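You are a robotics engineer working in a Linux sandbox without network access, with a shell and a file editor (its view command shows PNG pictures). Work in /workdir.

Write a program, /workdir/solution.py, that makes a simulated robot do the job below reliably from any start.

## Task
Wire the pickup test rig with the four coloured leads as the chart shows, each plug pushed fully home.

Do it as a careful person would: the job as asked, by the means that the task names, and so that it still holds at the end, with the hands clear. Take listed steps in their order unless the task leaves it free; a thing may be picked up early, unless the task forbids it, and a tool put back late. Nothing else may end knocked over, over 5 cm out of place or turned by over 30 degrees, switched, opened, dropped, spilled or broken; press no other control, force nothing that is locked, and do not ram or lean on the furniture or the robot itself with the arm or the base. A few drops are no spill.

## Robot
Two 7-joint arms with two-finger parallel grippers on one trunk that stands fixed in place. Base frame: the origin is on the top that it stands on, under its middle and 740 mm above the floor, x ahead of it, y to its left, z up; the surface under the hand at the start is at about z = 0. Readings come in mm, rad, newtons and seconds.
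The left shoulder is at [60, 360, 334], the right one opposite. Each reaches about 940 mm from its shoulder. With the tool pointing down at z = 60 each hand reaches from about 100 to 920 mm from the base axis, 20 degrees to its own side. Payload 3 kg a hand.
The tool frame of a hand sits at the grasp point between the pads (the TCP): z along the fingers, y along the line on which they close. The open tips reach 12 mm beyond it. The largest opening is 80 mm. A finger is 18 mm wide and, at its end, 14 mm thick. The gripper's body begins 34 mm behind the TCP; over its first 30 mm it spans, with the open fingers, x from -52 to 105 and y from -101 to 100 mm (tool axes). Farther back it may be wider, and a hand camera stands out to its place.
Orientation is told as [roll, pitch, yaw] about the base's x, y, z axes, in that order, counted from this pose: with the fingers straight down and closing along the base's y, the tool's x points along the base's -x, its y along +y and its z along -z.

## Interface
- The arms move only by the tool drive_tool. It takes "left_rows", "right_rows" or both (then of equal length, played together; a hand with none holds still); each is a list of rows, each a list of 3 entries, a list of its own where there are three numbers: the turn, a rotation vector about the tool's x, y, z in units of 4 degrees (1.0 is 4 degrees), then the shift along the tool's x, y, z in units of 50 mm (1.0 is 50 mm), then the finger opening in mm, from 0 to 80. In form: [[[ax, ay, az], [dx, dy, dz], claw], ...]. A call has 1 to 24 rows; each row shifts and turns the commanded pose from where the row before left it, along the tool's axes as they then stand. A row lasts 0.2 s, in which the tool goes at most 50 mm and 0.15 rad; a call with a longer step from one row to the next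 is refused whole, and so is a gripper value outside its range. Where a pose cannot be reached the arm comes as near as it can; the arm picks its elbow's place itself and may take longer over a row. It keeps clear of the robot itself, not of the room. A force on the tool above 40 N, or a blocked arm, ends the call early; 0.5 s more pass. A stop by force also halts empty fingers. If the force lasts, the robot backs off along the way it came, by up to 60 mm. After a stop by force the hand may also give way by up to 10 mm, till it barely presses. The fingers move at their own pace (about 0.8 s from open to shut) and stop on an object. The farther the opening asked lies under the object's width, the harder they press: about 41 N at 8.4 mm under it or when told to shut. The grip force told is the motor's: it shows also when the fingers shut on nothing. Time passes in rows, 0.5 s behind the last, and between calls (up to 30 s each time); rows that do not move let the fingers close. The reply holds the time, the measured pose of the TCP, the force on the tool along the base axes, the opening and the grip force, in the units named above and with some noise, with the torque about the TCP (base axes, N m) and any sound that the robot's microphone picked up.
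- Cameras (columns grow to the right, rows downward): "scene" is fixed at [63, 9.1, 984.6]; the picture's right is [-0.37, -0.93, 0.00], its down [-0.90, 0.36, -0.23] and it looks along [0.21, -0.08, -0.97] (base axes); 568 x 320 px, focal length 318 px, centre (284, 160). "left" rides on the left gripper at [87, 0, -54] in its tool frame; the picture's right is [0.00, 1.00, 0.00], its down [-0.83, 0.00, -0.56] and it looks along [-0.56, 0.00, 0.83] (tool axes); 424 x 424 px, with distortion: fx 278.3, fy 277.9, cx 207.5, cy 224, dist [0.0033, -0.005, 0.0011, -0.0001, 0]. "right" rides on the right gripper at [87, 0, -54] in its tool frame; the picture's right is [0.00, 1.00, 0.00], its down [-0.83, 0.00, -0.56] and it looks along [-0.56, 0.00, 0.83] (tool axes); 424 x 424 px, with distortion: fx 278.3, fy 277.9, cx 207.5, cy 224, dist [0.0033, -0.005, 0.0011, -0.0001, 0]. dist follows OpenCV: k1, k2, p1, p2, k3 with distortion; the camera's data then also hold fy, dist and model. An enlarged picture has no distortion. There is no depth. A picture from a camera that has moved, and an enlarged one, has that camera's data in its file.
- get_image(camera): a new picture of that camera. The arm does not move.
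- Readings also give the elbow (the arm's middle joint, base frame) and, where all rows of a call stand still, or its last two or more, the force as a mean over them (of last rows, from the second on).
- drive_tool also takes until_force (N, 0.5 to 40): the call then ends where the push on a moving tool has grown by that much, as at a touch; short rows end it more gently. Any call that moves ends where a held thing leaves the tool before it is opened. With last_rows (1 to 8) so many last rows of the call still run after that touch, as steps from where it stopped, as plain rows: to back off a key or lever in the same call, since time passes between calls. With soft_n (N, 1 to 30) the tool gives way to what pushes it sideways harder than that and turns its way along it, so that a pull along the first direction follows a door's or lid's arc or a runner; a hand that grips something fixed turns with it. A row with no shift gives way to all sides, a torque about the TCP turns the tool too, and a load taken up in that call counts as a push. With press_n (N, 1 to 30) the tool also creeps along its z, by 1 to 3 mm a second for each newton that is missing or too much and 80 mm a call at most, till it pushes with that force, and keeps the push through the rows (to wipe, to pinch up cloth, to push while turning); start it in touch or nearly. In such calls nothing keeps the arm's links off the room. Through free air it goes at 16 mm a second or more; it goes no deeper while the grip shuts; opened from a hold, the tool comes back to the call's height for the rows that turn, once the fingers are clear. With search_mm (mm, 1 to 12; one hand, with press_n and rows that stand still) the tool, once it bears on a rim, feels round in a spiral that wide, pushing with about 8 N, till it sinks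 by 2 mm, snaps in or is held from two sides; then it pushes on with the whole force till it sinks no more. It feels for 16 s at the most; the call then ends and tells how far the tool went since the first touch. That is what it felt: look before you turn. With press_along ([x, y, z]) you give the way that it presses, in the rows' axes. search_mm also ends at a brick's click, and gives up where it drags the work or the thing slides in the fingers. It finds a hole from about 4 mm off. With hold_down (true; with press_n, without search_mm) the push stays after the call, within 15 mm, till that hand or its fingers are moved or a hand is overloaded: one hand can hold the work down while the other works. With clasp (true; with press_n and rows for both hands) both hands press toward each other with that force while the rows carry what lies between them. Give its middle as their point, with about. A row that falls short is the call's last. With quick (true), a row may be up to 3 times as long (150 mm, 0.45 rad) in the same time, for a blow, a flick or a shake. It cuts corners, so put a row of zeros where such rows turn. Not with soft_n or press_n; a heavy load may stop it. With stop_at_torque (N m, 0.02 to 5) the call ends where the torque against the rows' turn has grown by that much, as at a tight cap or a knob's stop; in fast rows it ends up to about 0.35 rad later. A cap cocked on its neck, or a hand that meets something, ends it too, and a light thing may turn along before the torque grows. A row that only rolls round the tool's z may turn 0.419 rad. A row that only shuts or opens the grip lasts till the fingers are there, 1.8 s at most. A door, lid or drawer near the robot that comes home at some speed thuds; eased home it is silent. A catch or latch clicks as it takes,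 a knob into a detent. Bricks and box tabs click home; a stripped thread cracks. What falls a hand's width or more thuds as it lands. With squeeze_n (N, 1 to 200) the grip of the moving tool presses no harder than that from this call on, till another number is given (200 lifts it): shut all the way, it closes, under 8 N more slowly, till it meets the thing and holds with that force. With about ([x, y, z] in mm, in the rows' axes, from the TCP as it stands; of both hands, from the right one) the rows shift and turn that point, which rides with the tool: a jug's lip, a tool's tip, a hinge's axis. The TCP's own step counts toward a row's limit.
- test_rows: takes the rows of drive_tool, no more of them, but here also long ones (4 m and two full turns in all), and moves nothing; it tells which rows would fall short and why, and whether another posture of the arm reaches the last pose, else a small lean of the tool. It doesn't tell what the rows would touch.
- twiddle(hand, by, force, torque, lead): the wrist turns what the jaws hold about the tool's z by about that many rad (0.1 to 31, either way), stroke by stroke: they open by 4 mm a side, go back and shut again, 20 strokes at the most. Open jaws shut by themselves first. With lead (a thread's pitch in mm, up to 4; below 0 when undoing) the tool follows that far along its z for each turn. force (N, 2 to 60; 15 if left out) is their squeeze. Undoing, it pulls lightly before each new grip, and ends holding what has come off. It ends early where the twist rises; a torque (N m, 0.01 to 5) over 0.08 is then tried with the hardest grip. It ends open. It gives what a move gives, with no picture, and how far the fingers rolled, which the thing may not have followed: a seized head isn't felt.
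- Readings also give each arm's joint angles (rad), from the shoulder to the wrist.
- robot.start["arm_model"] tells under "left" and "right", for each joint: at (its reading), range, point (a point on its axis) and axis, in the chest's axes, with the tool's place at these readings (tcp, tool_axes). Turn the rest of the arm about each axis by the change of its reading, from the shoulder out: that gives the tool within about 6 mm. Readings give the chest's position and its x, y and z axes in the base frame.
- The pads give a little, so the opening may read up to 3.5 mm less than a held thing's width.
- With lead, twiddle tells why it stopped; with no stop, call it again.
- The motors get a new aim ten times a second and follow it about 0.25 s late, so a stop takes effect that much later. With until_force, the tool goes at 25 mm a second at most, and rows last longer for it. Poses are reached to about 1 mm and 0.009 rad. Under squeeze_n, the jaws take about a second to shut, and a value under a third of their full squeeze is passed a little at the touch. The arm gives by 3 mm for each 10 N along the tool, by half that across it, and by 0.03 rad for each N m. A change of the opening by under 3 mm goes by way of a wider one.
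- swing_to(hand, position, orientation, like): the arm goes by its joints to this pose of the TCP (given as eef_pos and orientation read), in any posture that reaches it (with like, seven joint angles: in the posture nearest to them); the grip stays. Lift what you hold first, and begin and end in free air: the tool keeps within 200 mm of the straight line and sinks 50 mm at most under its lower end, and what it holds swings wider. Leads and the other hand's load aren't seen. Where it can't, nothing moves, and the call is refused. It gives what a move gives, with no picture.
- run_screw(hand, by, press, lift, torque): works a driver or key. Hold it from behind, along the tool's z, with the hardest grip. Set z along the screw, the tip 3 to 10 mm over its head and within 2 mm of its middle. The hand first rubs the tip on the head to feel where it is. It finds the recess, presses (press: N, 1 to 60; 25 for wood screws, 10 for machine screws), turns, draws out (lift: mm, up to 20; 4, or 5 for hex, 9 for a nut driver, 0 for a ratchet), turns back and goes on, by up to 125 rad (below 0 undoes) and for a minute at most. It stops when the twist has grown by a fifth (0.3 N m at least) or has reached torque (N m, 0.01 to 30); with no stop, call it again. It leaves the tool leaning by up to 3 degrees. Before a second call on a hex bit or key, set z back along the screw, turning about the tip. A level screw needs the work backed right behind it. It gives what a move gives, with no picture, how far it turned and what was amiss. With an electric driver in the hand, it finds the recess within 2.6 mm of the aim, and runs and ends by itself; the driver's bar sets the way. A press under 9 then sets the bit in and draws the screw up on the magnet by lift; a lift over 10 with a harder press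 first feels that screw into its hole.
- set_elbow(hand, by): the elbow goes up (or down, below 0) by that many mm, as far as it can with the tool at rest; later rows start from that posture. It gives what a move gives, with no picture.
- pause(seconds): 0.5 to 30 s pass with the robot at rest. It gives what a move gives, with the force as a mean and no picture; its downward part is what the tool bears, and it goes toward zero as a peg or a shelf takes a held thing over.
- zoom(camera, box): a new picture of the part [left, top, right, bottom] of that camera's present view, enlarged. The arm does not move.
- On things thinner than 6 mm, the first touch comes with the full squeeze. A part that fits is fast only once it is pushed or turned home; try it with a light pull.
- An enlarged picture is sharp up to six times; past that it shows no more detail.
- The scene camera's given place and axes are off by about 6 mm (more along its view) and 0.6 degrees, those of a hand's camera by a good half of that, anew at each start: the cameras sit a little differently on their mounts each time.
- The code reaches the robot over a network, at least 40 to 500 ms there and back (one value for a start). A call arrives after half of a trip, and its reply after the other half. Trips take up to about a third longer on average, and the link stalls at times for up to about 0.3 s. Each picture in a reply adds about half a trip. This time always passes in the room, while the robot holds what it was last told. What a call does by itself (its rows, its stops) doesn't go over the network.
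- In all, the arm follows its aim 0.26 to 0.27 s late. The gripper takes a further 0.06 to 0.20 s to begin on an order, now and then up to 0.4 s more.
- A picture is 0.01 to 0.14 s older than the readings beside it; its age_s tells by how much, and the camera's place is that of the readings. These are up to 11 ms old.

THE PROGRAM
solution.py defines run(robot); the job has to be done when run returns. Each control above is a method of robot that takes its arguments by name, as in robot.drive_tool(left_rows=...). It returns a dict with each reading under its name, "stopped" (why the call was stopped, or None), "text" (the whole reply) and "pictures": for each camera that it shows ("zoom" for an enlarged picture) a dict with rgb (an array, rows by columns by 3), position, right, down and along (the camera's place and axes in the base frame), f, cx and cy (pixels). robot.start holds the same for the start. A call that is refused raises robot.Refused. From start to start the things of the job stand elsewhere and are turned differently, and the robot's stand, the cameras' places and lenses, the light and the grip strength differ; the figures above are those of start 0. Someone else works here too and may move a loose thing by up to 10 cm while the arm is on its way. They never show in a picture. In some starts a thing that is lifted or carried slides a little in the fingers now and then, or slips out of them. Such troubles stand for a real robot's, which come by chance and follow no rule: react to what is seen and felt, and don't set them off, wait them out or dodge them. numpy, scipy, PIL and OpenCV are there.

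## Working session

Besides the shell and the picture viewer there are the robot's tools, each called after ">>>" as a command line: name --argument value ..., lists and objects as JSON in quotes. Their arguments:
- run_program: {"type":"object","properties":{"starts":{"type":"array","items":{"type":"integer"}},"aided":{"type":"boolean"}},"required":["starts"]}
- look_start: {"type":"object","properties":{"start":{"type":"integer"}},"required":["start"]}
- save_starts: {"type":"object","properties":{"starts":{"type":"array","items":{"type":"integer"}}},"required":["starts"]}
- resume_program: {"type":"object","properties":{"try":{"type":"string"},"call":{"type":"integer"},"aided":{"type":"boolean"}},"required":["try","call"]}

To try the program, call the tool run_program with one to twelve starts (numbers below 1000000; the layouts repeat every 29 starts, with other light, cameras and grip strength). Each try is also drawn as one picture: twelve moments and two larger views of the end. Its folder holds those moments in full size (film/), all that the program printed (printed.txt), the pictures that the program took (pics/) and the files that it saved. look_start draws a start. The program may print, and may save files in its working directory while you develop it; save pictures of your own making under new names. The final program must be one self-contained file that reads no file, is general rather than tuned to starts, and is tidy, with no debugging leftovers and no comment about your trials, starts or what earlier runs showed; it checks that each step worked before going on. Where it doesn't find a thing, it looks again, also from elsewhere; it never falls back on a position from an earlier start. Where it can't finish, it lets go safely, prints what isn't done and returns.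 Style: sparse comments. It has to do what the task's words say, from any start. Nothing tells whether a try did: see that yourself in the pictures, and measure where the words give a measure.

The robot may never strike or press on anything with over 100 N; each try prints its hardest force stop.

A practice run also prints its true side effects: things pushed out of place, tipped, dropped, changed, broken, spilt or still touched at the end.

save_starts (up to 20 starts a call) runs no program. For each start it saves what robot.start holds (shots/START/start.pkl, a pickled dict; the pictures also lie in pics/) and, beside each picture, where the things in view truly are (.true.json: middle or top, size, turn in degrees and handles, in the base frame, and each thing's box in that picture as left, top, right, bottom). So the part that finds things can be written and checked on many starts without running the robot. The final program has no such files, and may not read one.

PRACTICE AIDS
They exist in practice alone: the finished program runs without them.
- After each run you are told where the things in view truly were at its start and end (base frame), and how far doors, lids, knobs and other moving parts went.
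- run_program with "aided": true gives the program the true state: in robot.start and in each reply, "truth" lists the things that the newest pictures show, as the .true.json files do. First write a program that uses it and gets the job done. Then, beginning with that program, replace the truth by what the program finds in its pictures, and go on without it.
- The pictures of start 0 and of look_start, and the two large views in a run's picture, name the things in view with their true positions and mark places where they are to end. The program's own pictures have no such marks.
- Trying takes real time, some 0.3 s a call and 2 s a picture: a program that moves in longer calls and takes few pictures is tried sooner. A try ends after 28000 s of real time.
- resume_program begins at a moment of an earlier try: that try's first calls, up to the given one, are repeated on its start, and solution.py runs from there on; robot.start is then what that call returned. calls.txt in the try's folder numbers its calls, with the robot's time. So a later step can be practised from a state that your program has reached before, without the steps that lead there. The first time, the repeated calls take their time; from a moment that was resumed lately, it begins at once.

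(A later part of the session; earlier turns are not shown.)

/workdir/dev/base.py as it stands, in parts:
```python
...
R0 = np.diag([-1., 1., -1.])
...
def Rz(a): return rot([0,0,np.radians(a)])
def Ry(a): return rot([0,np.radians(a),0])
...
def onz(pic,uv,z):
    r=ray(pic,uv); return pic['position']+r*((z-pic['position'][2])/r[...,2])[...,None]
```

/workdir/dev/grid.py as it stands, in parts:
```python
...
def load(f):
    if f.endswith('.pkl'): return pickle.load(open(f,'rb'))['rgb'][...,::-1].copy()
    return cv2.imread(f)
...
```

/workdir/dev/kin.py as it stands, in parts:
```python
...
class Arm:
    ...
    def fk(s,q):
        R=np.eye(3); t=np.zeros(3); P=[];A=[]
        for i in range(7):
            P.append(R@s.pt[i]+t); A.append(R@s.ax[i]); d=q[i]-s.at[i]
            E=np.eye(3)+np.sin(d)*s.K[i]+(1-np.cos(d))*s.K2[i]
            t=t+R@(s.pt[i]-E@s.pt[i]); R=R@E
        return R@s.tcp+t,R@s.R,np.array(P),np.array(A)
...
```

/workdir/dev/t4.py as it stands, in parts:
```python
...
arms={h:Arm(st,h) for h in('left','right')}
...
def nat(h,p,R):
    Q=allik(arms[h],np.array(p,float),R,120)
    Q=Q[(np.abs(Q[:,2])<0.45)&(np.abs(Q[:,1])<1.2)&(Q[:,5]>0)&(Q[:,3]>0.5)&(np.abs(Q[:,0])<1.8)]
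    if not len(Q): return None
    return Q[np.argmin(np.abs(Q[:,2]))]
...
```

View /workdir/v/rig.png

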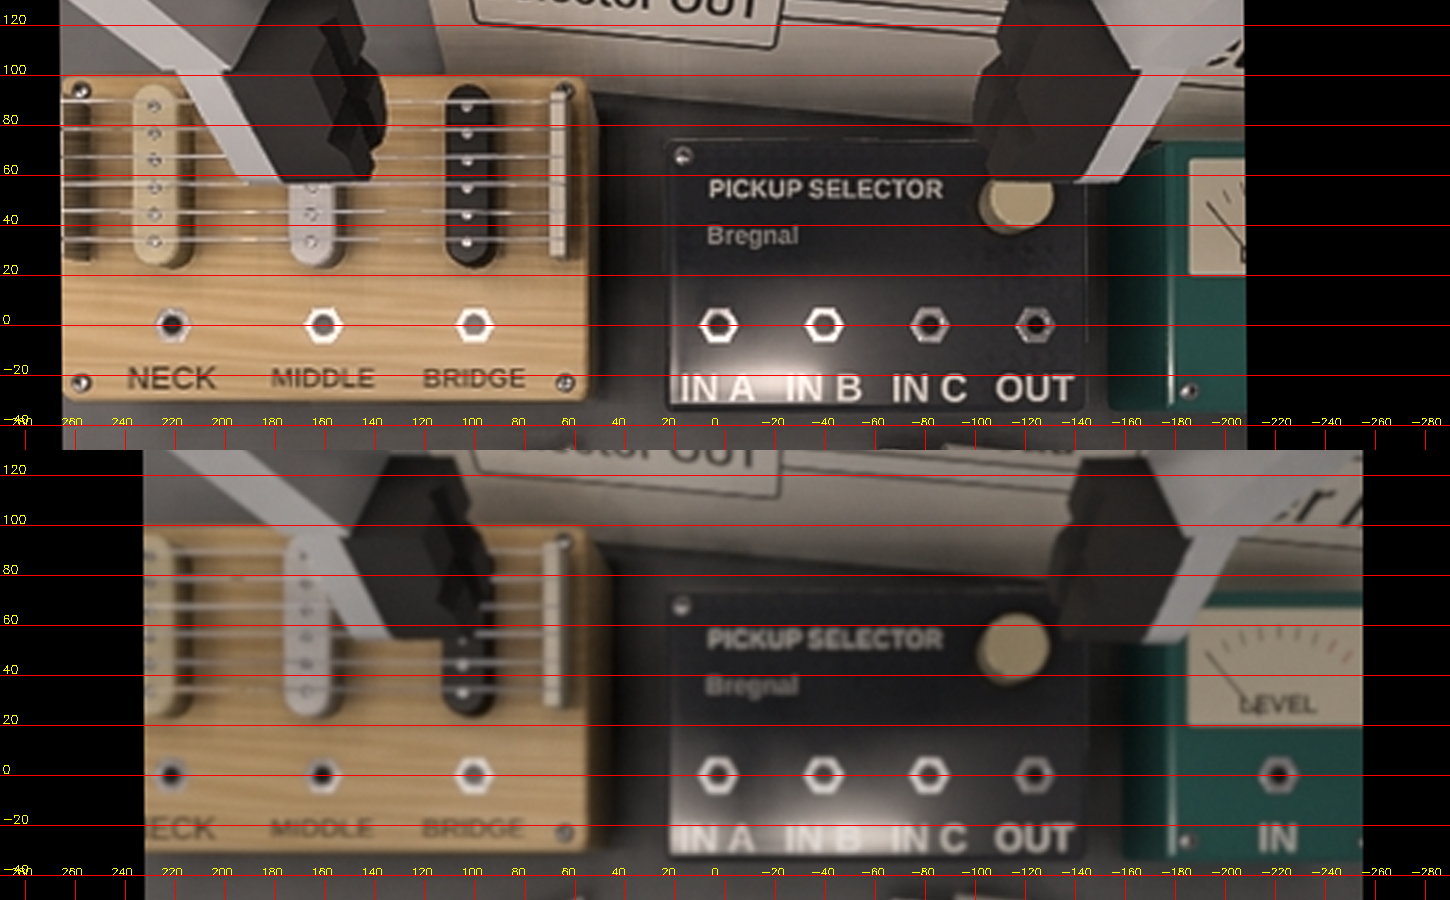

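```bash
mkdir -p /workdir/src; cd /workdir; cat > src/a_geom.py <<'EOF'
"""Wires the pickup test rig as its chart shows.

One hand lifts a plug by its shaft, the other takes it by the barrel and pushes it into the socket.
Lengths are in mm, in the base frame unless said otherwise.
"""
import itertools

import cv2
import numpy as np
from scipy.optimize import least_squares
from scipy.spatial.transform import Rotation

X, Y, Z = np.eye(3)
DOWN = np.diag([-1.0, 1.0, -1.0])

# The plug along its axis, counted from its middle toward the tip.
TIP, BARREL_FRONT, BARREL_REAR, TAIL = 36.0, 8.0, -26.0, -36.0
BARREL_R, SHAFT_R = 7.0, 3.2

# The rig in its own frame: x away from the robot, y along the row of sockets.
SOCKET_Z = 45.0
SOCKET_Y = np.array([220.0, 160, 100, 3, -39, -81, -123, -220])
RIG_BOXES = np.array([
    [[-31, 54, 0], [101, 266, 45]], [[-35, -146, 0], [76, 21, 45]], [[-35, -266, 0], [74, -177, 45]],
    [[22, 58, 0], [96, 262, 58]], [[35, -127, 0], [65, -97, 64]]], float)


class Trouble(Exception):
    """A step did not work out."""


def unit(v):
    v = np.asarray(v, float)
    return v / (np.linalg.norm(v, axis=-1, keepdims=True) + 1e-12)


def spin(vector):
    return Rotation.from_rotvec(vector).as_matrix()


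def turn(axis, degrees):
    return spin(unit(axis) * np.radians(degrees))


def frame(z, x):
    z = unit(z)
    x = unit(x - z * (x @ z))
    return np.column_stack([x, np.cross(z, x), z])


def upright(yaw=0.0, pitch=0.0):
    """Tool axes with the fingers down; a positive pitch points them toward the camera's side."""
    return turn(Z, yaw) @ turn(Y, pitch) @ DOWN


def angle_between(a, b):
    return np.degrees(np.linalg.norm(Rotation.from_matrix(a.T @ b).as_rotvec()))


def box_distance(points, boxes):
    gap = np.maximum(boxes[:, 0] - points[..., None, :], points[..., None, :] - boxes[:, 1])
    return (np.linalg.norm(np.maximum(gap, 0), axis=-1) + np.minimum(gap.max(-1), 0)).min(-1)


def segment_distance(points, a, b):
    t = np.clip((points - a) @ (b - a) / ((b - a) @ (b - a)), 0, 1)
    return np.linalg.norm(points - a - t[..., None] * (b - a), axis=-1)


def hand_boxes(gap):
    """The hand in its tool frame; the first six boxes are the fingers."""
    g = gap / 2
    finger = [[[-9, g, -7], [9, g + 14, 11.8]], [[-10, g + 5, -20], [10, g + 20, -7]],
              [[-11, g + 9, -36], [11, g + 26, -20]]]
    other = [[[a[0], -b[1], a[2]], [b[0], -a[1], b[2]]] for a, b in finger]
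    body = [[[-23, -101, -105], [23, 101, -35]], [[-52, -17, -88], [-23, 17, -43]],
            [[76, -14, -86], [112, 14, -49]], [[23, -10, -100], [90, 10, -72]], [[-44, -44, -260], [44, 44, -105]]]
    return np.array(finger + other + body, float)


def surface_points(boxes, step=8.0):
    points = []
    for low, high in boxes:
        axes = [np.linspace(a, b, int(np.ceil((b - a) / step)) + 1) for a, b in zip(low, high)]
        grid = np.stack(np.meshgrid(*axes), -1).reshape(-1, 3)
        points.append(grid[((grid == low) | (grid == high)).any(1)])
    return np.vstack(points)


EOF
cat > src/b_view.py <<'EOF'
class Camera:
    """A hand camera: its lens, its seat in the tool frame and the colour in which it sees the table."""

    def __init__(self, picture, tcp, axes):
        self.f = picture["f"]
        self.centre = np.array([picture["cx"], picture["cy"]])
        self.size = np.array(picture["rgb"].shape[1::-1])
        seat = np.column_stack([picture[k] for k in ("right", "down", "along")])
        self.axes = Rotation.from_matrix(axes.T @ seat).as_matrix()
        self.place = axes.T @ (picture["position"] - tcp)
        self.grey = np.full(3, 110.0)


class View:
    """A picture with the poses that both hands had; the first of them carried the camera."""

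    def __init__(self, picture, camera, hands):
        self.rgb, self.f = picture["rgb"], picture["f"]
        self.centre = np.array([picture["cx"], picture["cy"]])
        self.camera, self.hands = camera, hands
        self.tcp, self.tool = hands[0][:2]
        self.maps = {}

    @property
    def eye(self):
        return self.tcp + self.tool @ self.camera.place

    @property
    def axes(self):
        return self.tool @ self.camera.axes

    def project(self, points):
        d = (points - self.eye) @ self.axes
        return self.centre + self.f * d[..., :2] / np.maximum(d[..., 2:], 1e-3)

    def at_height(self, pixels, z):
        flat = (pixels - self.centre) / self.f
        ray = np.concatenate([flat, np.ones_like(flat[..., :1])], -1) @ self.axes.T
        return self.eye + ray * (z - self.eye[2]) / np.minimum(ray[..., 2:], -1e-3)

    def sample(self, image, points, mode=cv2.INTER_LINEAR):
        """The image at a two-dimensional array of points."""
        return cv2.remap(image, self.project(points).astype(np.float32), None, mode)

    def sees(self, points, border=2):
        """Which points lie in the picture with no hand in front of them."""
        pixels = self.project(points)
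        seen = ((pixels > border) & (pixels < np.array(self.rgb.shape[1::-1]) - 1 - border)).all(-1)
        for tcp, tool, gap in self.hands:
            boxes = hand_boxes(gap)[:8 if tcp is self.tcp else None]
            eye = (self.eye - tcp) @ tool
            ray = ((points - self.eye) @ tool)[..., None, :] + 1e-9
            for low, high in boxes:
                t = np.stack([low - eye, high - eye]) / ray
                enter, leave = t.min(-2).max(-1), t.max(-2).min(-1)
                seen &= ~((enter < leave) & (enter < 1) & (leave > 0))
        return seen

    def map(self, name):
        """How much each pixel looks like a lead's colour or like black, from 0 to 1."""
        if name not in self.maps:
            rgb = cv2.GaussianBlur(self.rgb.astype(np.float32), (0, 0), 0.6) / self.camera.grey.astype(np.float32)
            r, g, b = np.moveaxis(np.log(rgb + 0.06), -1, 0)
            low, high = np.minimum(np.minimum(r, g), b), np.maximum(np.maximum(r, g), b)
            self.maps = {
                "red": ramp(r - g, 0.25, 0.75),
                "yellow": ramp(g - b, 0.4, 0.9) * ramp(r - g, 0.65, 0.45) * ramp(r - g, -0.15, 0.0),
                "blue": ramp(b - g, 0.12, 0.42),
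                "white": ramp(low, 0.15, 0.55) * ramp(high - low, 0.35, 0.2),
                "black": ramp(high, -0.25, -0.75),
                "light": (r + g + b) / 3}
        return self.maps[name]


def ramp(value, zero, one):
    return np.clip((value - zero) / (one - zero), 0, 1)


def level_grid(xs, ys, z):
    x, y = np.meshgrid(xs, ys, indexing="ij")
    return np.stack([x, y, np.full_like(x, z)], -1)


EOF
cat > src/c_rig.py <<'EOF'
class Rig:
    def __init__(self, x, y, yaw):
        self.origin, self.yaw, self.axes = np.array([x, y, 0.0]), yaw, turn(Z, yaw)
        self.sockets = self.to_base(np.array([[0, along, SOCKET_Z] for along in SOCKET_Y]))

    def to_base(self, points):
        return self.origin + np.asarray(points, float) @ self.axes.T

    def to_rig(self, points):
        return (points - self.origin) @ self.axes

    def distance(self, points):
        return box_distance(self.to_rig(points), RIG_BOXES)


def hole_scores(view, grid, step):
    """How much each grid point looks like a hole that is darker than its nut all the way round."""
    light = cv2.GaussianBlur(view.sample(view.map("light"), grid, cv2.INTER_CUBIC), (0, 0), 0.4 / step)
    n = int(7 / step)
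    y, x = np.mgrid[-n:n + 1, -n:n + 1] * step
    radius, bearing = np.hypot(x, y), np.arctan2(y, x)
    scores = []
    for k in range(8):
        sector = np.cos(bearing - k * np.pi / 4) > 0.9
        nut = sector & (radius > 4.3) & (radius < 5.9)
        hole = sector & (radius < 3.0) | (radius < 1.2)
        scores.append(cv2.filter2D(light, -1, (nut / nut.sum() - hole / hole.sum()).astype(np.float32)))
    return np.sort(scores, 0)[:3].mean(0)


def find_rig(view):
    xs, ys = np.arange(240.0, 620), np.arange(-560.0, 440)
    grid = level_grid(xs, ys, SOCKET_Z)
    scores = np.clip(cv2.dilate(hole_scores(view, grid, 1.0), np.ones((5, 5))), 0, 1) * view.sees(grid, 8)
    scores = cv2.GaussianBlur(scores.astype(np.float32), (0, 0), 1)
    best = (0.0, None)
    for yaw in np.arange(-20, 20.1, 0.5):
        shifts = SOCKET_Y[:, None] * turn(Z, yaw)[:2, 1]
        total = sum(cv2.warpAffine(scores, np.array([[1, 0, -dy], [0, 1, -dx]]), scores.shape[::-1])
                    for dx, dy in shifts)
        i, j = np.unravel_index(total.argmax(), total.shape)
        if total[i, j] > best[0]:
            best = (total[i, j], Rig(xs[i], ys[j], yaw))
    return best[1] if best[0] > 3.8 else None


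def find_hole(view, near, reach):
    """The pixel of the socket hole within reach of a point, or None."""
    if not view.sees(near + np.array([[6, 6, 0], [6, -6, 0], [-6, 6, 0], [-6, -6, 0]]), 4).all():
        return None
    offsets = np.arange(-reach - 8, reach + 8.1, 0.25)
    grid = level_grid(near[0] + offsets, near[1] + offsets, SOCKET_Z)
    scores = hole_scores(view, grid, 0.25) * (np.linalg.norm(grid - near, axis=-1) < reach + 1.5)
    top = np.unravel_index(scores.argmax(), scores.shape)
    if scores[top] < 0.4 or np.linalg.norm(grid[top] - near) > reach:
        return None
    weight = np.clip(scores - 0.8 * scores[top], 0, None) * (np.linalg.norm(grid - grid[top], axis=-1) < 2.5)
    return view.project((grid * weight[..., None]).sum((0, 1)) / weight.sum())


def calibrate(views, rig):
    """Fits the seats of the cameras and the place of the rig to the socket holes in all views."""
    cameras = list(dict.fromkeys(view.camera for view in views))
    given = [(camera.place, camera.axes) for camera in cameras]

    def apply(x):
        for camera, (place, axes), change in zip(cameras, given, x[3:].reshape(-1, 6)):
            camera.place, camera.axes = place + 4 * change[:3], axes @ spin(0.006 * change[3:])
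        return Rig(*x[:3])

    def misses(x):
        sockets = apply(x).sockets
        return np.array([view.at_height(pixel, SOCKET_Z)[:2] - sockets[k, :2] for view, k, pixel in holes])

    x = np.r_[rig.origin[:2], rig.yaw, np.zeros(6 * len(cameras))]
    for reach in (14, 3):
        sockets = apply(x).sockets
        holes = [(view, k, find_hole(view, socket, reach)) for view in views for k, socket in enumerate(sockets)]
        holes = [hole for hole in holes if hole[2] is not None]
        if len(holes) < 6:
            break
        x = least_squares(lambda x: np.r_[misses(x).ravel() / 0.2, x[3:]], x, loss="soft_l1").x
    good = [hole for hole, miss in zip(holes, misses(x)) if np.linalg.norm(miss) < 0.8]
    if len({k for _, k, _ in good}) < 6 or any(sum(v.camera is c for v, _, _ in good) < 10 for c in cameras):
        apply(np.zeros_like(x))
        return None
    return apply(x)


EOF
cat > src/d_plug.py <<'EOF'
class Plug:
    def __init__(self, colour, middle, axis, score=0.0):
        self.colour, self.middle, self.axis, self.score = colour, middle, unit(axis), score

    def at(self, along):
        return self.middle + along * self.axis

    def distance(self, points):
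        return np.minimum(segment_distance(points, self.at(TAIL + 4), self.at(BARREL_FRONT - 4)) - BARREL_R,
                          segment_distance(points, self.at(0), self.at(TIP - SHAFT_R)) - SHAFT_R)


def outline_probes(blur):
    """Pairs of points just in and outside the barrel's outline: along the axis, across it, and toward the end rim."""
    inner, outer = [], []
    for d, side in itertools.product((0.5 * blur, 1.5 * blur), (-1, 1)):
        for along in np.linspace(BARREL_REAR + 2, BARREL_FRONT - 2, 7):
            inner.append([along, side * (BARREL_R - d), 0])
            outer.append([along, side * (BARREL_R + d), 0])
        for end, way in ((BARREL_FRONT, 1), (BARREL_REAR, -1)):
            for across in (4.6, 5.6):
                rim = way * np.sqrt(BARREL_R ** 2 - across ** 2)
                inner.append([end - way * d, side * across, rim])
                outer.append([end + way * d, side * across, rim])
    return np.array(inner), np.array(outer)


BODY_PROBES = np.array([[s, n, 0] for s in np.linspace(-22, 4, 6) for n in (-4, 0, 4)])
TAIL_PROBES = np.array([[s, n, 0] for s in (-30, -32, -34) for n in (-1.3, 1.3)])
SHAFT_PROBES = np.array([[s, n, 0] for s in (16, 22, 28, 33) for n in (-1.3, 1.3)])


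def probe_points(view, middles, axes, probes):
    sight = unit(middles - view.eye)
    across = unit(np.cross(axes, sight))
    depth = np.cross(across, axes)
    rim = -depth * np.sign((depth * sight).sum(-1, keepdims=True) * (axes * sight).sum(-1, keepdims=True))
    return middles[:, None] + probes @ np.stack([axes, across, rim], 1)


def plug_scores(view, colour, middles, axes, blur, around=None):
    """How well plugs at these poses fit the view (about 1 at best), and how much of them it shows."""
    inner, outer = outline_probes(blur)
    groups = [inner, outer, BODY_PROBES, TAIL_PROBES, SHAFT_PROBES]
    cuts = np.cumsum([len(group) for group in groups])[:-1]
    probes = np.vstack(groups)
    points = probe_points(view, middles, axes, probes)
    seen = view.sees(points if around is None else probe_points(view, around.middle[None], around.axis[None], probes))
    values = np.split(view.sample(view.map(colour), points), cuts, 1)
    black = np.split(view.sample(view.map("black"), points), cuts, 1)
    seen = np.split(seen, cuts, 1)
    terms = [(0.55, values[0] - values[1], seen[0] & seen[1]), (0.2, 2 * values[2] - 1, seen[2]),
             (0.2, black[3] - values[3], seen[3]), (0.05, 1 - 2 * black[4], seen[4])]
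    return (sum(weight * (value * shown).mean(1) for weight, value, shown in terms),
            sum(weight * shown.mean(1) for weight, _, shown in terms))


def refine(plug, views, shifts, tilts, rounds=6):
    """The best fit near a pose; the rows of shifts (mm) and tilts (rad) span the freedom that it has."""
    random = np.random.default_rng(0)
    shifts, tilts = np.array(shifts, float), np.array(tilts, float)
    start = plug
    mean = np.zeros(len(shifts) + len(tilts))
    spread = np.eye(len(mean))

    def poses(x):
        return start.middle + x[:, :len(shifts)] @ shifts, unit(start.axis + x[:, len(shifts):] @ tilts)

    for blur in np.geomspace(2.0, 0.8, rounds):
        x = random.multivariate_normal(mean, spread, 300)
        total = sum(plug_scores(view, plug.colour, *poses(x), blur, plug)[0] for view in views)
        best = x[np.argsort(0.004 * (x ** 2).sum(1) - total)[:25]]
        mean, spread = best.mean(0), 1.5 * np.cov(best.T) + 1e-4 * np.eye(len(mean))
        plug = Plug(plug.colour, *(v[0] for v in poses(mean[None])))
    fits = np.array([plug_scores(view, plug.colour, plug.middle[None], plug.axis[None], 1.6) for view in views])
    plug.score = fits[:, 0].sum() / max(fits[:, 1].sum(), 0.7)
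    return plug


def lying_plugs(view, colour, height=BARREL_R):
    """The plugs of one colour that lie level at about this height, best first."""
    grid = level_grid(np.arange(0.0, 640, 1.5), np.arange(-520.0, 420, 1.5), height)
    disc = cv2.getStructuringElement(cv2.MORPH_ELLIPSE, (7, 7)).astype(np.float32)
    filled = cv2.filter2D(view.sample(view.map(colour), grid), -1, disc / disc.sum())
    wide = cv2.blur(filled, (21, 21))
    seeds = grid[::2, ::2][((filled > 0.62) & (wide < 0.75))[::2, ::2]]
    seeds = seeds[np.argsort(np.linalg.norm(seeds - view.at_height(view.centre, height), axis=1))[:1500]]
    if not len(seeds):
        return []
    bearings = np.radians(np.arange(0, 360, 12))
    axes = np.tile(np.column_stack([np.cos(bearings), np.sin(bearings), 0 * bearings]), (len(seeds), 1))
    barrels = np.repeat(seeds, len(bearings), 0)
    middles = barrels - axes * (BARREL_FRONT + BARREL_REAR) / 2
    scores = np.concatenate([rough_scores(view, colour, middles[i:i + 6000], axes[i:i + 6000])
                             for i in range(0, len(axes), 6000)])
    found = []
    for _ in range(6):
        k = scores.argmax()
        if scores[k] < 0.35:
            break
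        side = np.cross(Z, axes[k])
        plug = refine(Plug(colour, middles[k], axes[k]), [view], [2.5 * axes[k], 1.5 * side], [0.1 * side])
        scores[Plug(colour, middles[k], axes[k]).distance(barrels) < 3] = 0
        if plug.score > 0.5 and all(np.linalg.norm(plug.at(-9) - other.at(-9)) > 10 for other in found):
            found.append(plug)
    return sorted(found, key=lambda plug: -plug.score)


def rough_scores(view, colour, middles, axes):
    inside = [[s, n, 0] for s in (-23, -9, 5) for n in (-3.5, 3.5)]
    outside = [[s, n, 0] for s in (-21, -9, 3) for n in (-10, 10)] + [[s, n, 0] for s in (-30, 12) for n in (-5, 5)]
    points = probe_points(view, middles, axes, np.array(inside + outside + [[-30, 0, 0], [-33, 0, 0]], float))
    values, black = view.sample(view.map(colour), points), view.sample(view.map("black"), points[:, -2:])
    return 0.75 * (values[:, :6].mean(1) - values[:, 6:16].mean(1)) + 0.25 * black.mean(1)


EOF
cat > dev/t7.py <<'EOF'
import sys,pickle,time,json,glob
exec(''.join(open('src/'+f).read() for f in('a_geom.py','b_view.py','c_rig.py','d_plug.py')))
sys.path.insert(0,'dev'); from grid import grid
np.set_printoptions(precision=1,suppress=True,linewidth=170)
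def truth(s):
    out={}
    for f in glob.glob(f'shots/{s}/pics/*.true.json'):
        for t in json.load(open(f))['things']:
            if 'plug' in t['name']: out[tuple(t['centre'])]=t['name'].split()[0]
    return out
ims=[]
for s in (0,5,7,8,13,16,17,21,25,26):
    V={}; t0=time.time()
    for h in('left','right'):
        ps=[pickle.load(open(f'runs/010_start{s}/{h}{n}.pkl','rb')) for n in ('1','2','3','4')]
        cam=Camera(ps[0],ps[0]['tcp'],ps[0]['R']); V[h]=[View(p,cam,[(p['tcp'],p['R'],80)]) for p in ps]
        cam.grey=np.median(V[h][0].sample(V[h][0].rgb,level_grid(np.arange(150.,330,2),np.arange(-250.,150,2),0)).reshape(-1,3),0)
    rig=find_rig(V['left'][0]); t1=time.time(); rig=calibrate(V['left']+V['right'],rig); t2=time.time()
    print(s,rig.origin,round(rig.yaw,2),'t %.1f %.1f'%(t1-t0,t2-t1))
    T=truth(s)
    for h in V:
        v=V[h][0]; im=v.rgb[...,::-1].copy(); line='   '
        for c in('red','yellow','blue','white'):
            for p in lying_plugs(v,c):
                e=min([p.middle-k for k,n in T.items() if n==c] or [np.full(3,99)],key=np.linalg.norm)
                line+='%s %.2f %s '%(c[0],p.score,e[:2] if np.linalg.norm(e)<15 else '?')
                a,b=v.project(np.array([p.at(TAIL),p.at(TIP)])).astype(int); cv2.arrowedLine(im,a,b,(0,255,0),1)
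        print(line,'t %.1f'%(time.time()-t2)); t2=time.time(); ims.append(im[:320])
cv2.imwrite('v/p1.png',grid(ims[1::2],4,320))
EOF
python3 dev/t7.py
```

```text
0 [409.8 -69.7   0. ] 0.08 t 7.8 3.0
   r 0.83 [-0.2  0. ] r 0.79 [-0.3  0.1] y 0.72 [-0.1  0.5] y 0.71 [-0.5  1.1] b 0.82 [ 0.4 -0.9] b 0.79 [ 0.4 -1.5] w 0.59 [-0.3 -2.2]  t 1.4
   r 0.84 [-0.1  0.2] r 0.83 [ 0.  -0.1] y 0.78 [-0.4  1.1] y 0.77 [-0.2  0.6] b 0.87 [ 0.2 -0.5] b 0.86 [ 0.3 -0.9] w 0.61 [-0.4 -1.6] w 0.56 [-0.2 -0.6]  t 1.3
5 [410.  -69.9   0. ] 0.02 t 8.2 3.5
   r 0.86 [-0.4  0.9] r 0.85 [-0.1  0.4] y 0.80 [0.2 1. ] y 0.80 [0.3 0.5] b 0.89 [ 1.2 -0.4] b 0.88 [ 1.  -0.4] w 0.71 [-0.6  0.2] w 0.71 [-0.   0.4] w 0.51 ?  t 1.9
   r 0.81 [0.5 0.3] r 0.79 [0.3 0.5] y 0.77 [0.3 1.4] y 0.72 [0.5 1.1] b 0.86 [1.1 0.3] b 0.85 [1.2 0.3] w 0.67 [-0.4  1.3] w 0.64 [-0.5  0.9]  t 1.4
7 [359.8 -69.9   0. ] 0.02 t 7.2 3.4
   r 0.84 [-0.3  0.6] r 0.83 [-0.2  0.5] y 0.80 [-0.5 -0.2] y 0.79 [-0.8  0.1] b 0.84 [-0.1 -1.2] b 0.83 [-0.3 -1.8] w 0.62 [-0.7 -1.3] w 0.60 ? w 0.58 [-1.1 -0.7] w 0.52 ?  t 2.7
   r 0.70 [-0.7  1.2] r 0.68 [-0.7  1.1] y 0.67 [-1.1  1. ] y 0.66 [-1.5  0.8] b 0.80 [-0.3 -1.4] b 0.79 [-0.4 -1.7] w 0.66 [-1.8 -0.4] w 0.66 [-1.2 -0.6]  t 2.0
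8 [409.9 -69.7   0. ] -0.01 t 8.3 3.6
   r 0.82 [-0.1  0.5] r 0.82 [-0.1  0.7] y 0.76 [-0.   0.4] y 0.74 [-0.3  0.7] b 0.85 [ 0.2 -0.7] b 0.83 [-0.1 -1. ] w 0.73 [-1.3 -0.5] w 0.72 [-0.6  0.1]  t 1.7
   r 0.77 [0.2 0.6] r 0.77 [-0.  1.] y 0.69 [-0.2  1.3] y 0.67 [0.3 1.4] b 0.82 [ 0.2 -0.4] b 0.81 [-0.1 -0.6] w 0.70 [-0.9  0.3] w 0.66 [-0.4  0.6]  t 1.7
13 [409.9 -69.7   0. ] 0.02 t 4.4 2.3
   r 0.80 [0.1 0.7] r 0.78 [-0.2  1.3] y 0.78 [0.2 0.8] y 0.76 [ 0.5 -0. ] b 0.85 [ 0.1 -0.2] b 0.83 [-0.5 -0.5] w 0.74 [-0.7  0.4] w 0.67 [-0.1 -0.4]  t 1.4
   r 0.72 [-0.4  1.6] r 0.71 [-0.2  0.9] y 0.72 [0.2 0.8] y 0.69 [0.4 0.3] b 0.83 [0.1 0. ] b 0.82 [-0.4 -0.7] w 0.71 [-1.   0.9] w 0.69 [-0.3 -0.2]  t 1.3
16 [ 410.  -119.9    0. ] 0.03 t 3.9 2.4
   r 0.84 [ 0.3 -0.5] r 0.83 [ 0.5 -0. ] y 0.82 [-0.2 -0.1] y 0.79 [-0.1  0.2] b 0.61 ? b 0.56 ? w 0.72 [ 0.3 -0.1] w 0.65 [-0.5  0.6]  t 1.3
   r 0.81 [0.4 0.7] r 0.80 [ 0.1 -0. ] y 0.75 [-0.3  0.2] y 0.69 [-0.2  0.9] b 0.77 [-0.2 -1.4] b 0.75 [-0.6 -2.7] w 0.66 [-0.4  0.3] w 0.51 [-0.6  0.3]  t 0.9
17 [ 410.1 -119.8    0. ] 0.03 t 4.2 3.2
   r 0.83 [ 0.1 -0.9] r 0.83 [0.2 0. ] y 0.79 [0.1 0.3] y 0.76 [ 0.5 -0.4] b 0.84 [ 0.8 -0.9] b 0.84 [ 1.5 -0.3] w 0.69 [-0.  -0.7] w 0.68 [-0.2 -1.1]  t 1.9
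   r 0.82 [ 0.4 -0.4] r 0.82 [ 0.5 -0.5] y 0.77 [-0.1  0.7] y 0.74 [ 0.5 -0.1] b 0.84 [1.4 0.1] b 0.84 [ 0.7 -0.6] w 0.68 [-0.4  0.4] w 0.60 [-0.3 -0.4]  t 1.6
21 [409.9 -69.9   0. ] 0.03 t 4.9 3.3
   r 0.83 [0.2 0.6] r 0.82 [-0.1  0.7] y 0.78 [0.  0.3] y 0.77 [0.2 0.1] b 0.86 [ 0.7 -0.6] b 0.84 [ 0.1 -0.7] w 0.74 [-0.3 -0.3] w 0.60 [-0.9 -0.5]  t 1.4
   r 0.80 [0.2 0.7] r 0.78 [0.1 0.4] y 0.79 [0.2 0.9] y 0.77 [0.4 0.5] b 0.87 [ 0.6 -0.6] b 0.85 [ 0.1 -0.3] w 0.75 [ 0.  -0.2] w 0.57 [-0.3 -0.3]  t 1.4
25 [ 410.  -119.9    0. ] 0.06 t 5.1 2.9
   r 0.85 [0.4 0.2] r 0.85 [0.8 0.3] y 0.83 [-0.   0.1] y 0.82 [-0.   0.8] b 0.88 [ 0.8 -0.5] b 0.87 [ 0.9 -0.8]  t 1.7
   r 0.82 [0.2 0.8] r 0.82 [0.2 0.3] y 0.80 [-0.4  0.7] y 0.79 [-0.3  0.9] b 0.87 [ 0.6 -1. ] b 0.87 [ 0.4 -0.8] w 0.58 [ 0.5 -3.4]  t 1.4
26 [ 410.  -119.8    0. ] 0.08 t 5.8 3.2
   r 0.83 [ 0.4 -0.1] r 0.83 [ 0.4 -0.5] y 0.81 [ 0.1 -0.1] y 0.80 [ 0.4 -0.2] b 0.81 [ 0.3 -1.9] b 0.81 [-0.1 -1.6] w 0.58 [ 0.3 -1.6] w 0.57 [ 0.3 -1.5]  t 1.4
   r 0.84 [0.6 0.1] r 0.84 [0.6 0.1] y 0.82 [0.1 0.2] y 0.81 [0.  0.2] b 0.84 [-0.  -1.1] b 0.84 [ 0.3 -1.2] w 0.62 [ 0.3 -0.8] w 0.55 [ 0.7 -0.9]  t 1.5
```

```bash
cd /workdir; cat > dev/t8.py <<'EOF'
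import sys,pickle,numpy as np
sys.path.insert(0,'dev')
from kin import *
from t4 import nat,arms
np.set_printoptions(precision=2,suppress=True,linewidth=170)
a=arms['right']; p,R,P,A=a.fk(a.at); print((P-p)@R, P[0])
for p,R in(([300,-300,15],R0),([260,-260,15],R0),([240,-230,15],R0),([220,-200,15],R0),([300,-300,200],R0),([330,-330,300],R0),([206,-256,15],Rz(90)@Ry(30)@R0),([206,-256,15],Rz(0)@Ry(30)@R0),([380,-340,400],R0),([450,-380,470],R0),([360,-290,70],Ry(23)@R0)):
    q=nat('right',p,R); W=np.array(p)-R[:,2]*260
    print(p,q,round(np.linalg.norm(W-a.pt[0])))
# post bracket
ps=[pickle.load(open(f'runs/011_start0/p{k}.pkl','rb')) for k in(1,2,3)]
def tri(*o):
    M=np.zeros((3,3));b=np.zeros(3)
    for p,uv in o:
        d=ray(p,uv); d/=np.linalg.norm(d); Q=np.eye(3)-np.outer(d,d); M+=Q;b+=Q@p['position']
    return np.linalg.solve(M,b)
print(tri((ps[0],(245,93)),(ps[1],(607-424,57)),(ps[2],(1106-848,123))),tri((ps[0],(316,91)),(ps[1],(644-424,26)),(ps[2],(1176-848,123))),onz(ps[0],np.array([258,157]),0))
EOF
python3 dev/t8.py
```

```text
[-2.86 -1.73 -2.86  0.1  -2.86 -0.58 -3.65] [2.86 1.73 2.86 3.04 2.86 3.12 2.08]
[[ 414.71  -18.03   17.14]
 [ 414.71  -18.03   17.14]
 [ 543.14  -23.81 -271.54]
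 [ 467.84  -20.54 -305.15]
 [  87.92   -3.89 -206.99]
 [  87.92   -3.89 -206.99]
 [   0.01   -0.01 -100.  ]] [  60.24 -359.98  333.9 ]
[300, -300, 15] [-0.16  0.33  0.06  2.82 -1.9   0.02  1.79] 254
[260, -260, 15] [ 0.81  0.33 -0.01  2.82  2.18  0.01 -1.39] 231
[240, -230, 15] [ 0.97  0.33 -0.01  2.82  2.2   0.01 -1.24] 230
[220, -200, 15] [ 1.11  0.33 -0.    2.81  2.16  0.   -1.05] 234
[300, -300, 200] None 277
[330, -330, 300] [ 0.1  -0.91  0.01  2.92  0.01  1.14  0.1 ] 353
[206, -256, 15] [ 0.7   0.21  0.    3.   -0.96  0.49  0.1 ] 291
[206, -256, 15] [ 0.63  0.21 -0.05  2.99  0.65  0.48 -0.09] 309
[380, -340, 400] [ 0.05 -0.77  0.01  2.58  0.01  1.33  0.06] 457
[450, -380, 470] [-0.02 -0.53 -0.02  2.24 -0.01  1.43 -0.04] 556
[360, -290, 70] [0.11 0.11 0.09 2.74 0.11 0.69 0.1 ] 408
[ 69.97 -26.18 100.48] [ 71.14  27.86 102.09] [51.02 -0.22  0.  ]
```

```bash
cd /workdir; python3 - <<'EOF'
import re
p='src/b_view.py'; s=open(p).read()
s=s.replace('''"white": ramp(low, 0.15, 0.55) * ramp(high - low, 0.35, 0.2),''','''"white": 2 * (low - 0.1) - 2 * ramp(high - low, 0.2, 0.5) * np.maximum(low, 0),''')
s=s.replace('''"""How much each pixel looks like a lead's colour or like black, from 0 to 1."""''','''"""How much each pixel looks like a lead's colour or like black: about 0 for the table, 1 for a match."""''')
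s=s.replace('''cv2.remap(image, self.project(points).astype(np.float32), None, mode)''','''cv2.remap(image, self.project(points).astype(np.float32), None, mode, borderMode=cv2.BORDER_REPLICATE)''')
s=s.replace('''    def sees(self, points, border=2):
        """Which points lie in the picture with no hand in front of them."""
        pixels = self.project(points)
        seen = ((pixels > border) & (pixels < np.array(self.rgb.shape[1::-1]) - 1 - border)).all(-1)
''','''    def frames(self, points, border=2):
        pixels = self.project(points)
        return ((pixels > border) & (pixels < np.array(self.rgb.shape[1::-1]) - 1 - border)).all(-1)

    def sees(self, points, border=2):
        """Which points lie in the picture with no hand in front of them."""
        seen = self.frames(points, border)
''')
open(p,'w').write(s)
p='src/c_rig.py'; s=open(p).read()
a=s.index('def find_rig'); b=s.index('def find_hole')
s=s[:a]+'''def find_rig(view):
    grid = level_grid(np.arange(240.0, 620), np.arange(-560.0, 440), SOCKET_Z)
    scores = np.clip(cv2.dilate(hole_scores(view, grid, 1.0), np.ones((5, 5))), 0, 1) * view.frames(grid, 8)
    scores, grid = cv2.GaussianBlur(scores.astype(np.float32), (0, 0), 1)[::2, ::2], grid[::2, ::2]
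    best = (0.0, None)
    for yaw in np.arange(-20, 20.1, 0.5):
        shifts = SOCKET_Y[:, None] * turn(Z, yaw)[:2, 1] / 2
        total = sum(cv2.warpAffine(scores, np.array([[1, 0, -dy], [0, 1, -dx]]), scores.shape[::-1])
                    for dx, dy in shifts)
        top = np.unravel_index(total.argmax(), total.shape)
        if total[top] > best[0]:
            best = (total[top], Rig(*grid[top][:2], yaw))
    return best[1] if best[0] > 3.8 else None


'''+s[b:]
open(p,'w').write(s)
p='src/d_plug.py'; s=open(p).read()
s=s.replace('''    terms = [(0.55, values[0] - values[1], seen[0] & seen[1]), (0.2, 2 * values[2] - 1, seen[2]),
             (0.2, black[3] - values[3], seen[3]), (0.05, 1 - 2 * black[4], seen[4])]
''','''    ground = np.median(values[1], 1, keepdims=True)
    terms = [(0.55, np.clip(values[0] - values[1], -1, 1), seen[0] & seen[1]),
             (0.2, 2 * ramp(values[2] - ground, 0, 0.8) - 1, seen[2]),
             (0.2, black[3] - ramp(values[3], 0, 1), seen[3]), (0.05, 1 - 2 * black[4], seen[4])]
''')
s=s.replace('''    filled = cv2.filter2D(view.sample(view.map(colour), grid), -1, disc / disc.sum())
    wide = cv2.blur(filled, (21, 21))
    seeds = grid[::2, ::2][((filled > 0.62) & (wide < 0.75))[::2, ::2]]
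    seeds = seeds[np.argsort(np.linalg.norm(seeds - view.at_height(view.centre, height), axis=1))[:1500]]
''','''    filled = cv2.filter2D(np.maximum(view.sample(view.map(colour), grid), -0.5), -1, disc / disc.sum())
    bumps = cv2.morphologyEx(filled, cv2.MORPH_TOPHAT, np.ones((27, 27))) * (filled > 0.3) * view.frames(grid)
    seeds, bumps = grid[::2, ::2].reshape(-1, 3), (bumps * allowed(grid))[::2, ::2].ravel()
    seeds = seeds[np.argsort(-bumps)[:min(2500, (bumps > 0.6).sum())]]
''')
s=s.replace('def lying_plugs(view, colour, height=BARREL_R):','def lying_plugs(view, colour, allowed, height=BARREL_R):')
s=s.replace('''    return 0.75 * (values[:, :6].mean(1) - values[:, 6:16].mean(1)) + 0.25 * black.mean(1)''','''    ground = np.median(values[:, 6:16], 1, keepdims=True)
    values = ramp(values - np.minimum(ground, 0.3), 0, 0.8)
    return 0.75 * (values[:, :6].mean(1) - values[:, 6:16].mean(1)) + 0.25 * black.mean(1)''')
open(p,'w').write(s)
EOF
sed -i 's/lying_plugs(v,c)/lying_plugs(v,c,lambda g:rig.to_rig(g)[...,0]<-30)/' dev/t7.py; sed -i "s/for c in('red','yellow','blue','white')/for c in('blue','white')/" dev/t7.py; python3 dev/t7.py
```

```text
0 [409.8 -69.7   0. ] 0.08 t 1.6 3.2
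   b 0.82 [ 0.4 -0.9] b 0.79 [ 0.4 -1.5] w 0.86 [-0.2 -1.9] w 0.86 [-0.4 -1. ]  t 0.8
   b 0.87 [ 0.3 -0.6] b 0.86 [ 0.2 -1. ] w 0.93 [ 0.1 -1.1] w 0.92 [-0.3 -0.3]  t 0.9
5 [410.  -69.9   0. ] 0.02 t 1.4 3.2
   b 0.89 [ 1.2 -0.4] b 0.88 [ 1.  -0.4] w 0.95 [-0.7 -0.7] w 0.94 [ 0.1 -0.4]  t 0.9
   b 0.86 [1.1 0.3] b 0.86 [1.2 0.3] w 0.95 [-0.5 -0.2] w 0.93 [ 0.3 -0.1]  t 0.9
7 [359.8 -69.9   0. ] 0.02 t 1.5 3.1
   b 0.84 [-0.1 -1.2] b 0.83 [-0.5 -1.8] w 0.94 [-0.8 -0.6] w 0.93 [-0.6 -1.2]  t 0.6
   b 0.80 [-0.3 -1.3] b 0.79 [-0.4 -1.8] w 0.88 [-0.9 -0.8] w 0.88 [-1.1 -0.6]  t 0.7
8 [409.9 -69.7   0. ] -0.01 t 1.2 3.1
   b 0.85 [ 0.2 -0.7] b 0.83 [-0.1 -1. ] w 0.94 [-0.6 -0.2] w 0.93 [-1.2 -0.7]  t 0.8
   b 0.82 [ 0.2 -0.4] b 0.81 [-0.1 -0.6] w 0.88 [-0.6 -0.2] w 0.87 [-1.  -0.6]  t 0.8
13 [409.9 -69.7   0. ] 0.02 t 1.3 2.8
   b 0.85 [ 0.1 -0.2] b 0.84 [-0.5 -0.6] w 0.91 [-1.  -0.6] w 0.90 [ 0.2 -0.8]  t 1.1
   b 0.83 [0.1 0. ] b 0.82 [-0.4 -0.7] w 0.87 [-0.9 -0.1] w 0.86 [ 0.2 -0.9]  t 0.9
16 [ 410.  -119.9    0. ] 0.03 t 1.6 3.0
   b 0.64 ? b 0.55 ? w 0.96 [-0.3 -0.1] w 0.89 [ 0.1 -0.1]  t 0.5
   b 0.77 [-0.2 -1.4] b 0.75 [-0.6 -2.7] w 0.92 [-0.6 -0.2] w 0.86 [-0.5 -0.3]  t 0.5
17 [ 410.1 -119.8    0. ] 0.03 t 0.8 2.1
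   b 0.84 [ 0.8 -0.9] b 0.84 [ 1.4 -0.3] w 0.94 [-0. -1.] w 0.91 [-0.  -0.6]  t 0.6
   b 0.84 [1.4 0.1] b 0.84 [ 0.7 -0.6] w 0.94 [-0.  -1.1] w 0.92 [ 0.  -0.1]  t 0.5
21 [409.9 -69.9   0. ] 0.03 t 0.9 2.4
   b 0.85 [ 0.6 -0.7] b 0.84 [ 0.1 -0.7] w 0.96 [-0.8 -0.7] w 0.91 [-0.1 -0.9]  t 0.6
   b 0.87 [ 0.6 -0.6] b 0.85 [ 0.1 -0.3] w 0.97 [-0.9 -0.7] w 0.91 [ 0.1 -0.7]  t 0.5
25 [ 410.  -119.9    0. ] 0.06 t 0.8 2.5
   b 0.88 [ 0.8 -0.6] b 0.87 [ 0.9 -0.8]  t 0.9
   b 0.87 [ 0.6 -1. ] b 0.87 [ 0.4 -0.7] w 0.95 [ 0.3 -2.3] w 0.93 [ 0.3 -2.5]  t 0.8
26 [ 410.  -119.8    0. ] 0.08 t 1.3 2.7
   b 0.81 [ 0.3 -1.9] b 0.81 [-0.1 -1.6] w 0.92 [ 0.3 -1.2] w 0.89 [ 0.5 -1.5]  t 0.7
   b 0.84 [-0.  -1.1] b 0.84 [ 0.3 -1.2] w 0.94 [ 0.2 -0.8] w 0.90 [ 0.5 -0.8]  t 0.7
```

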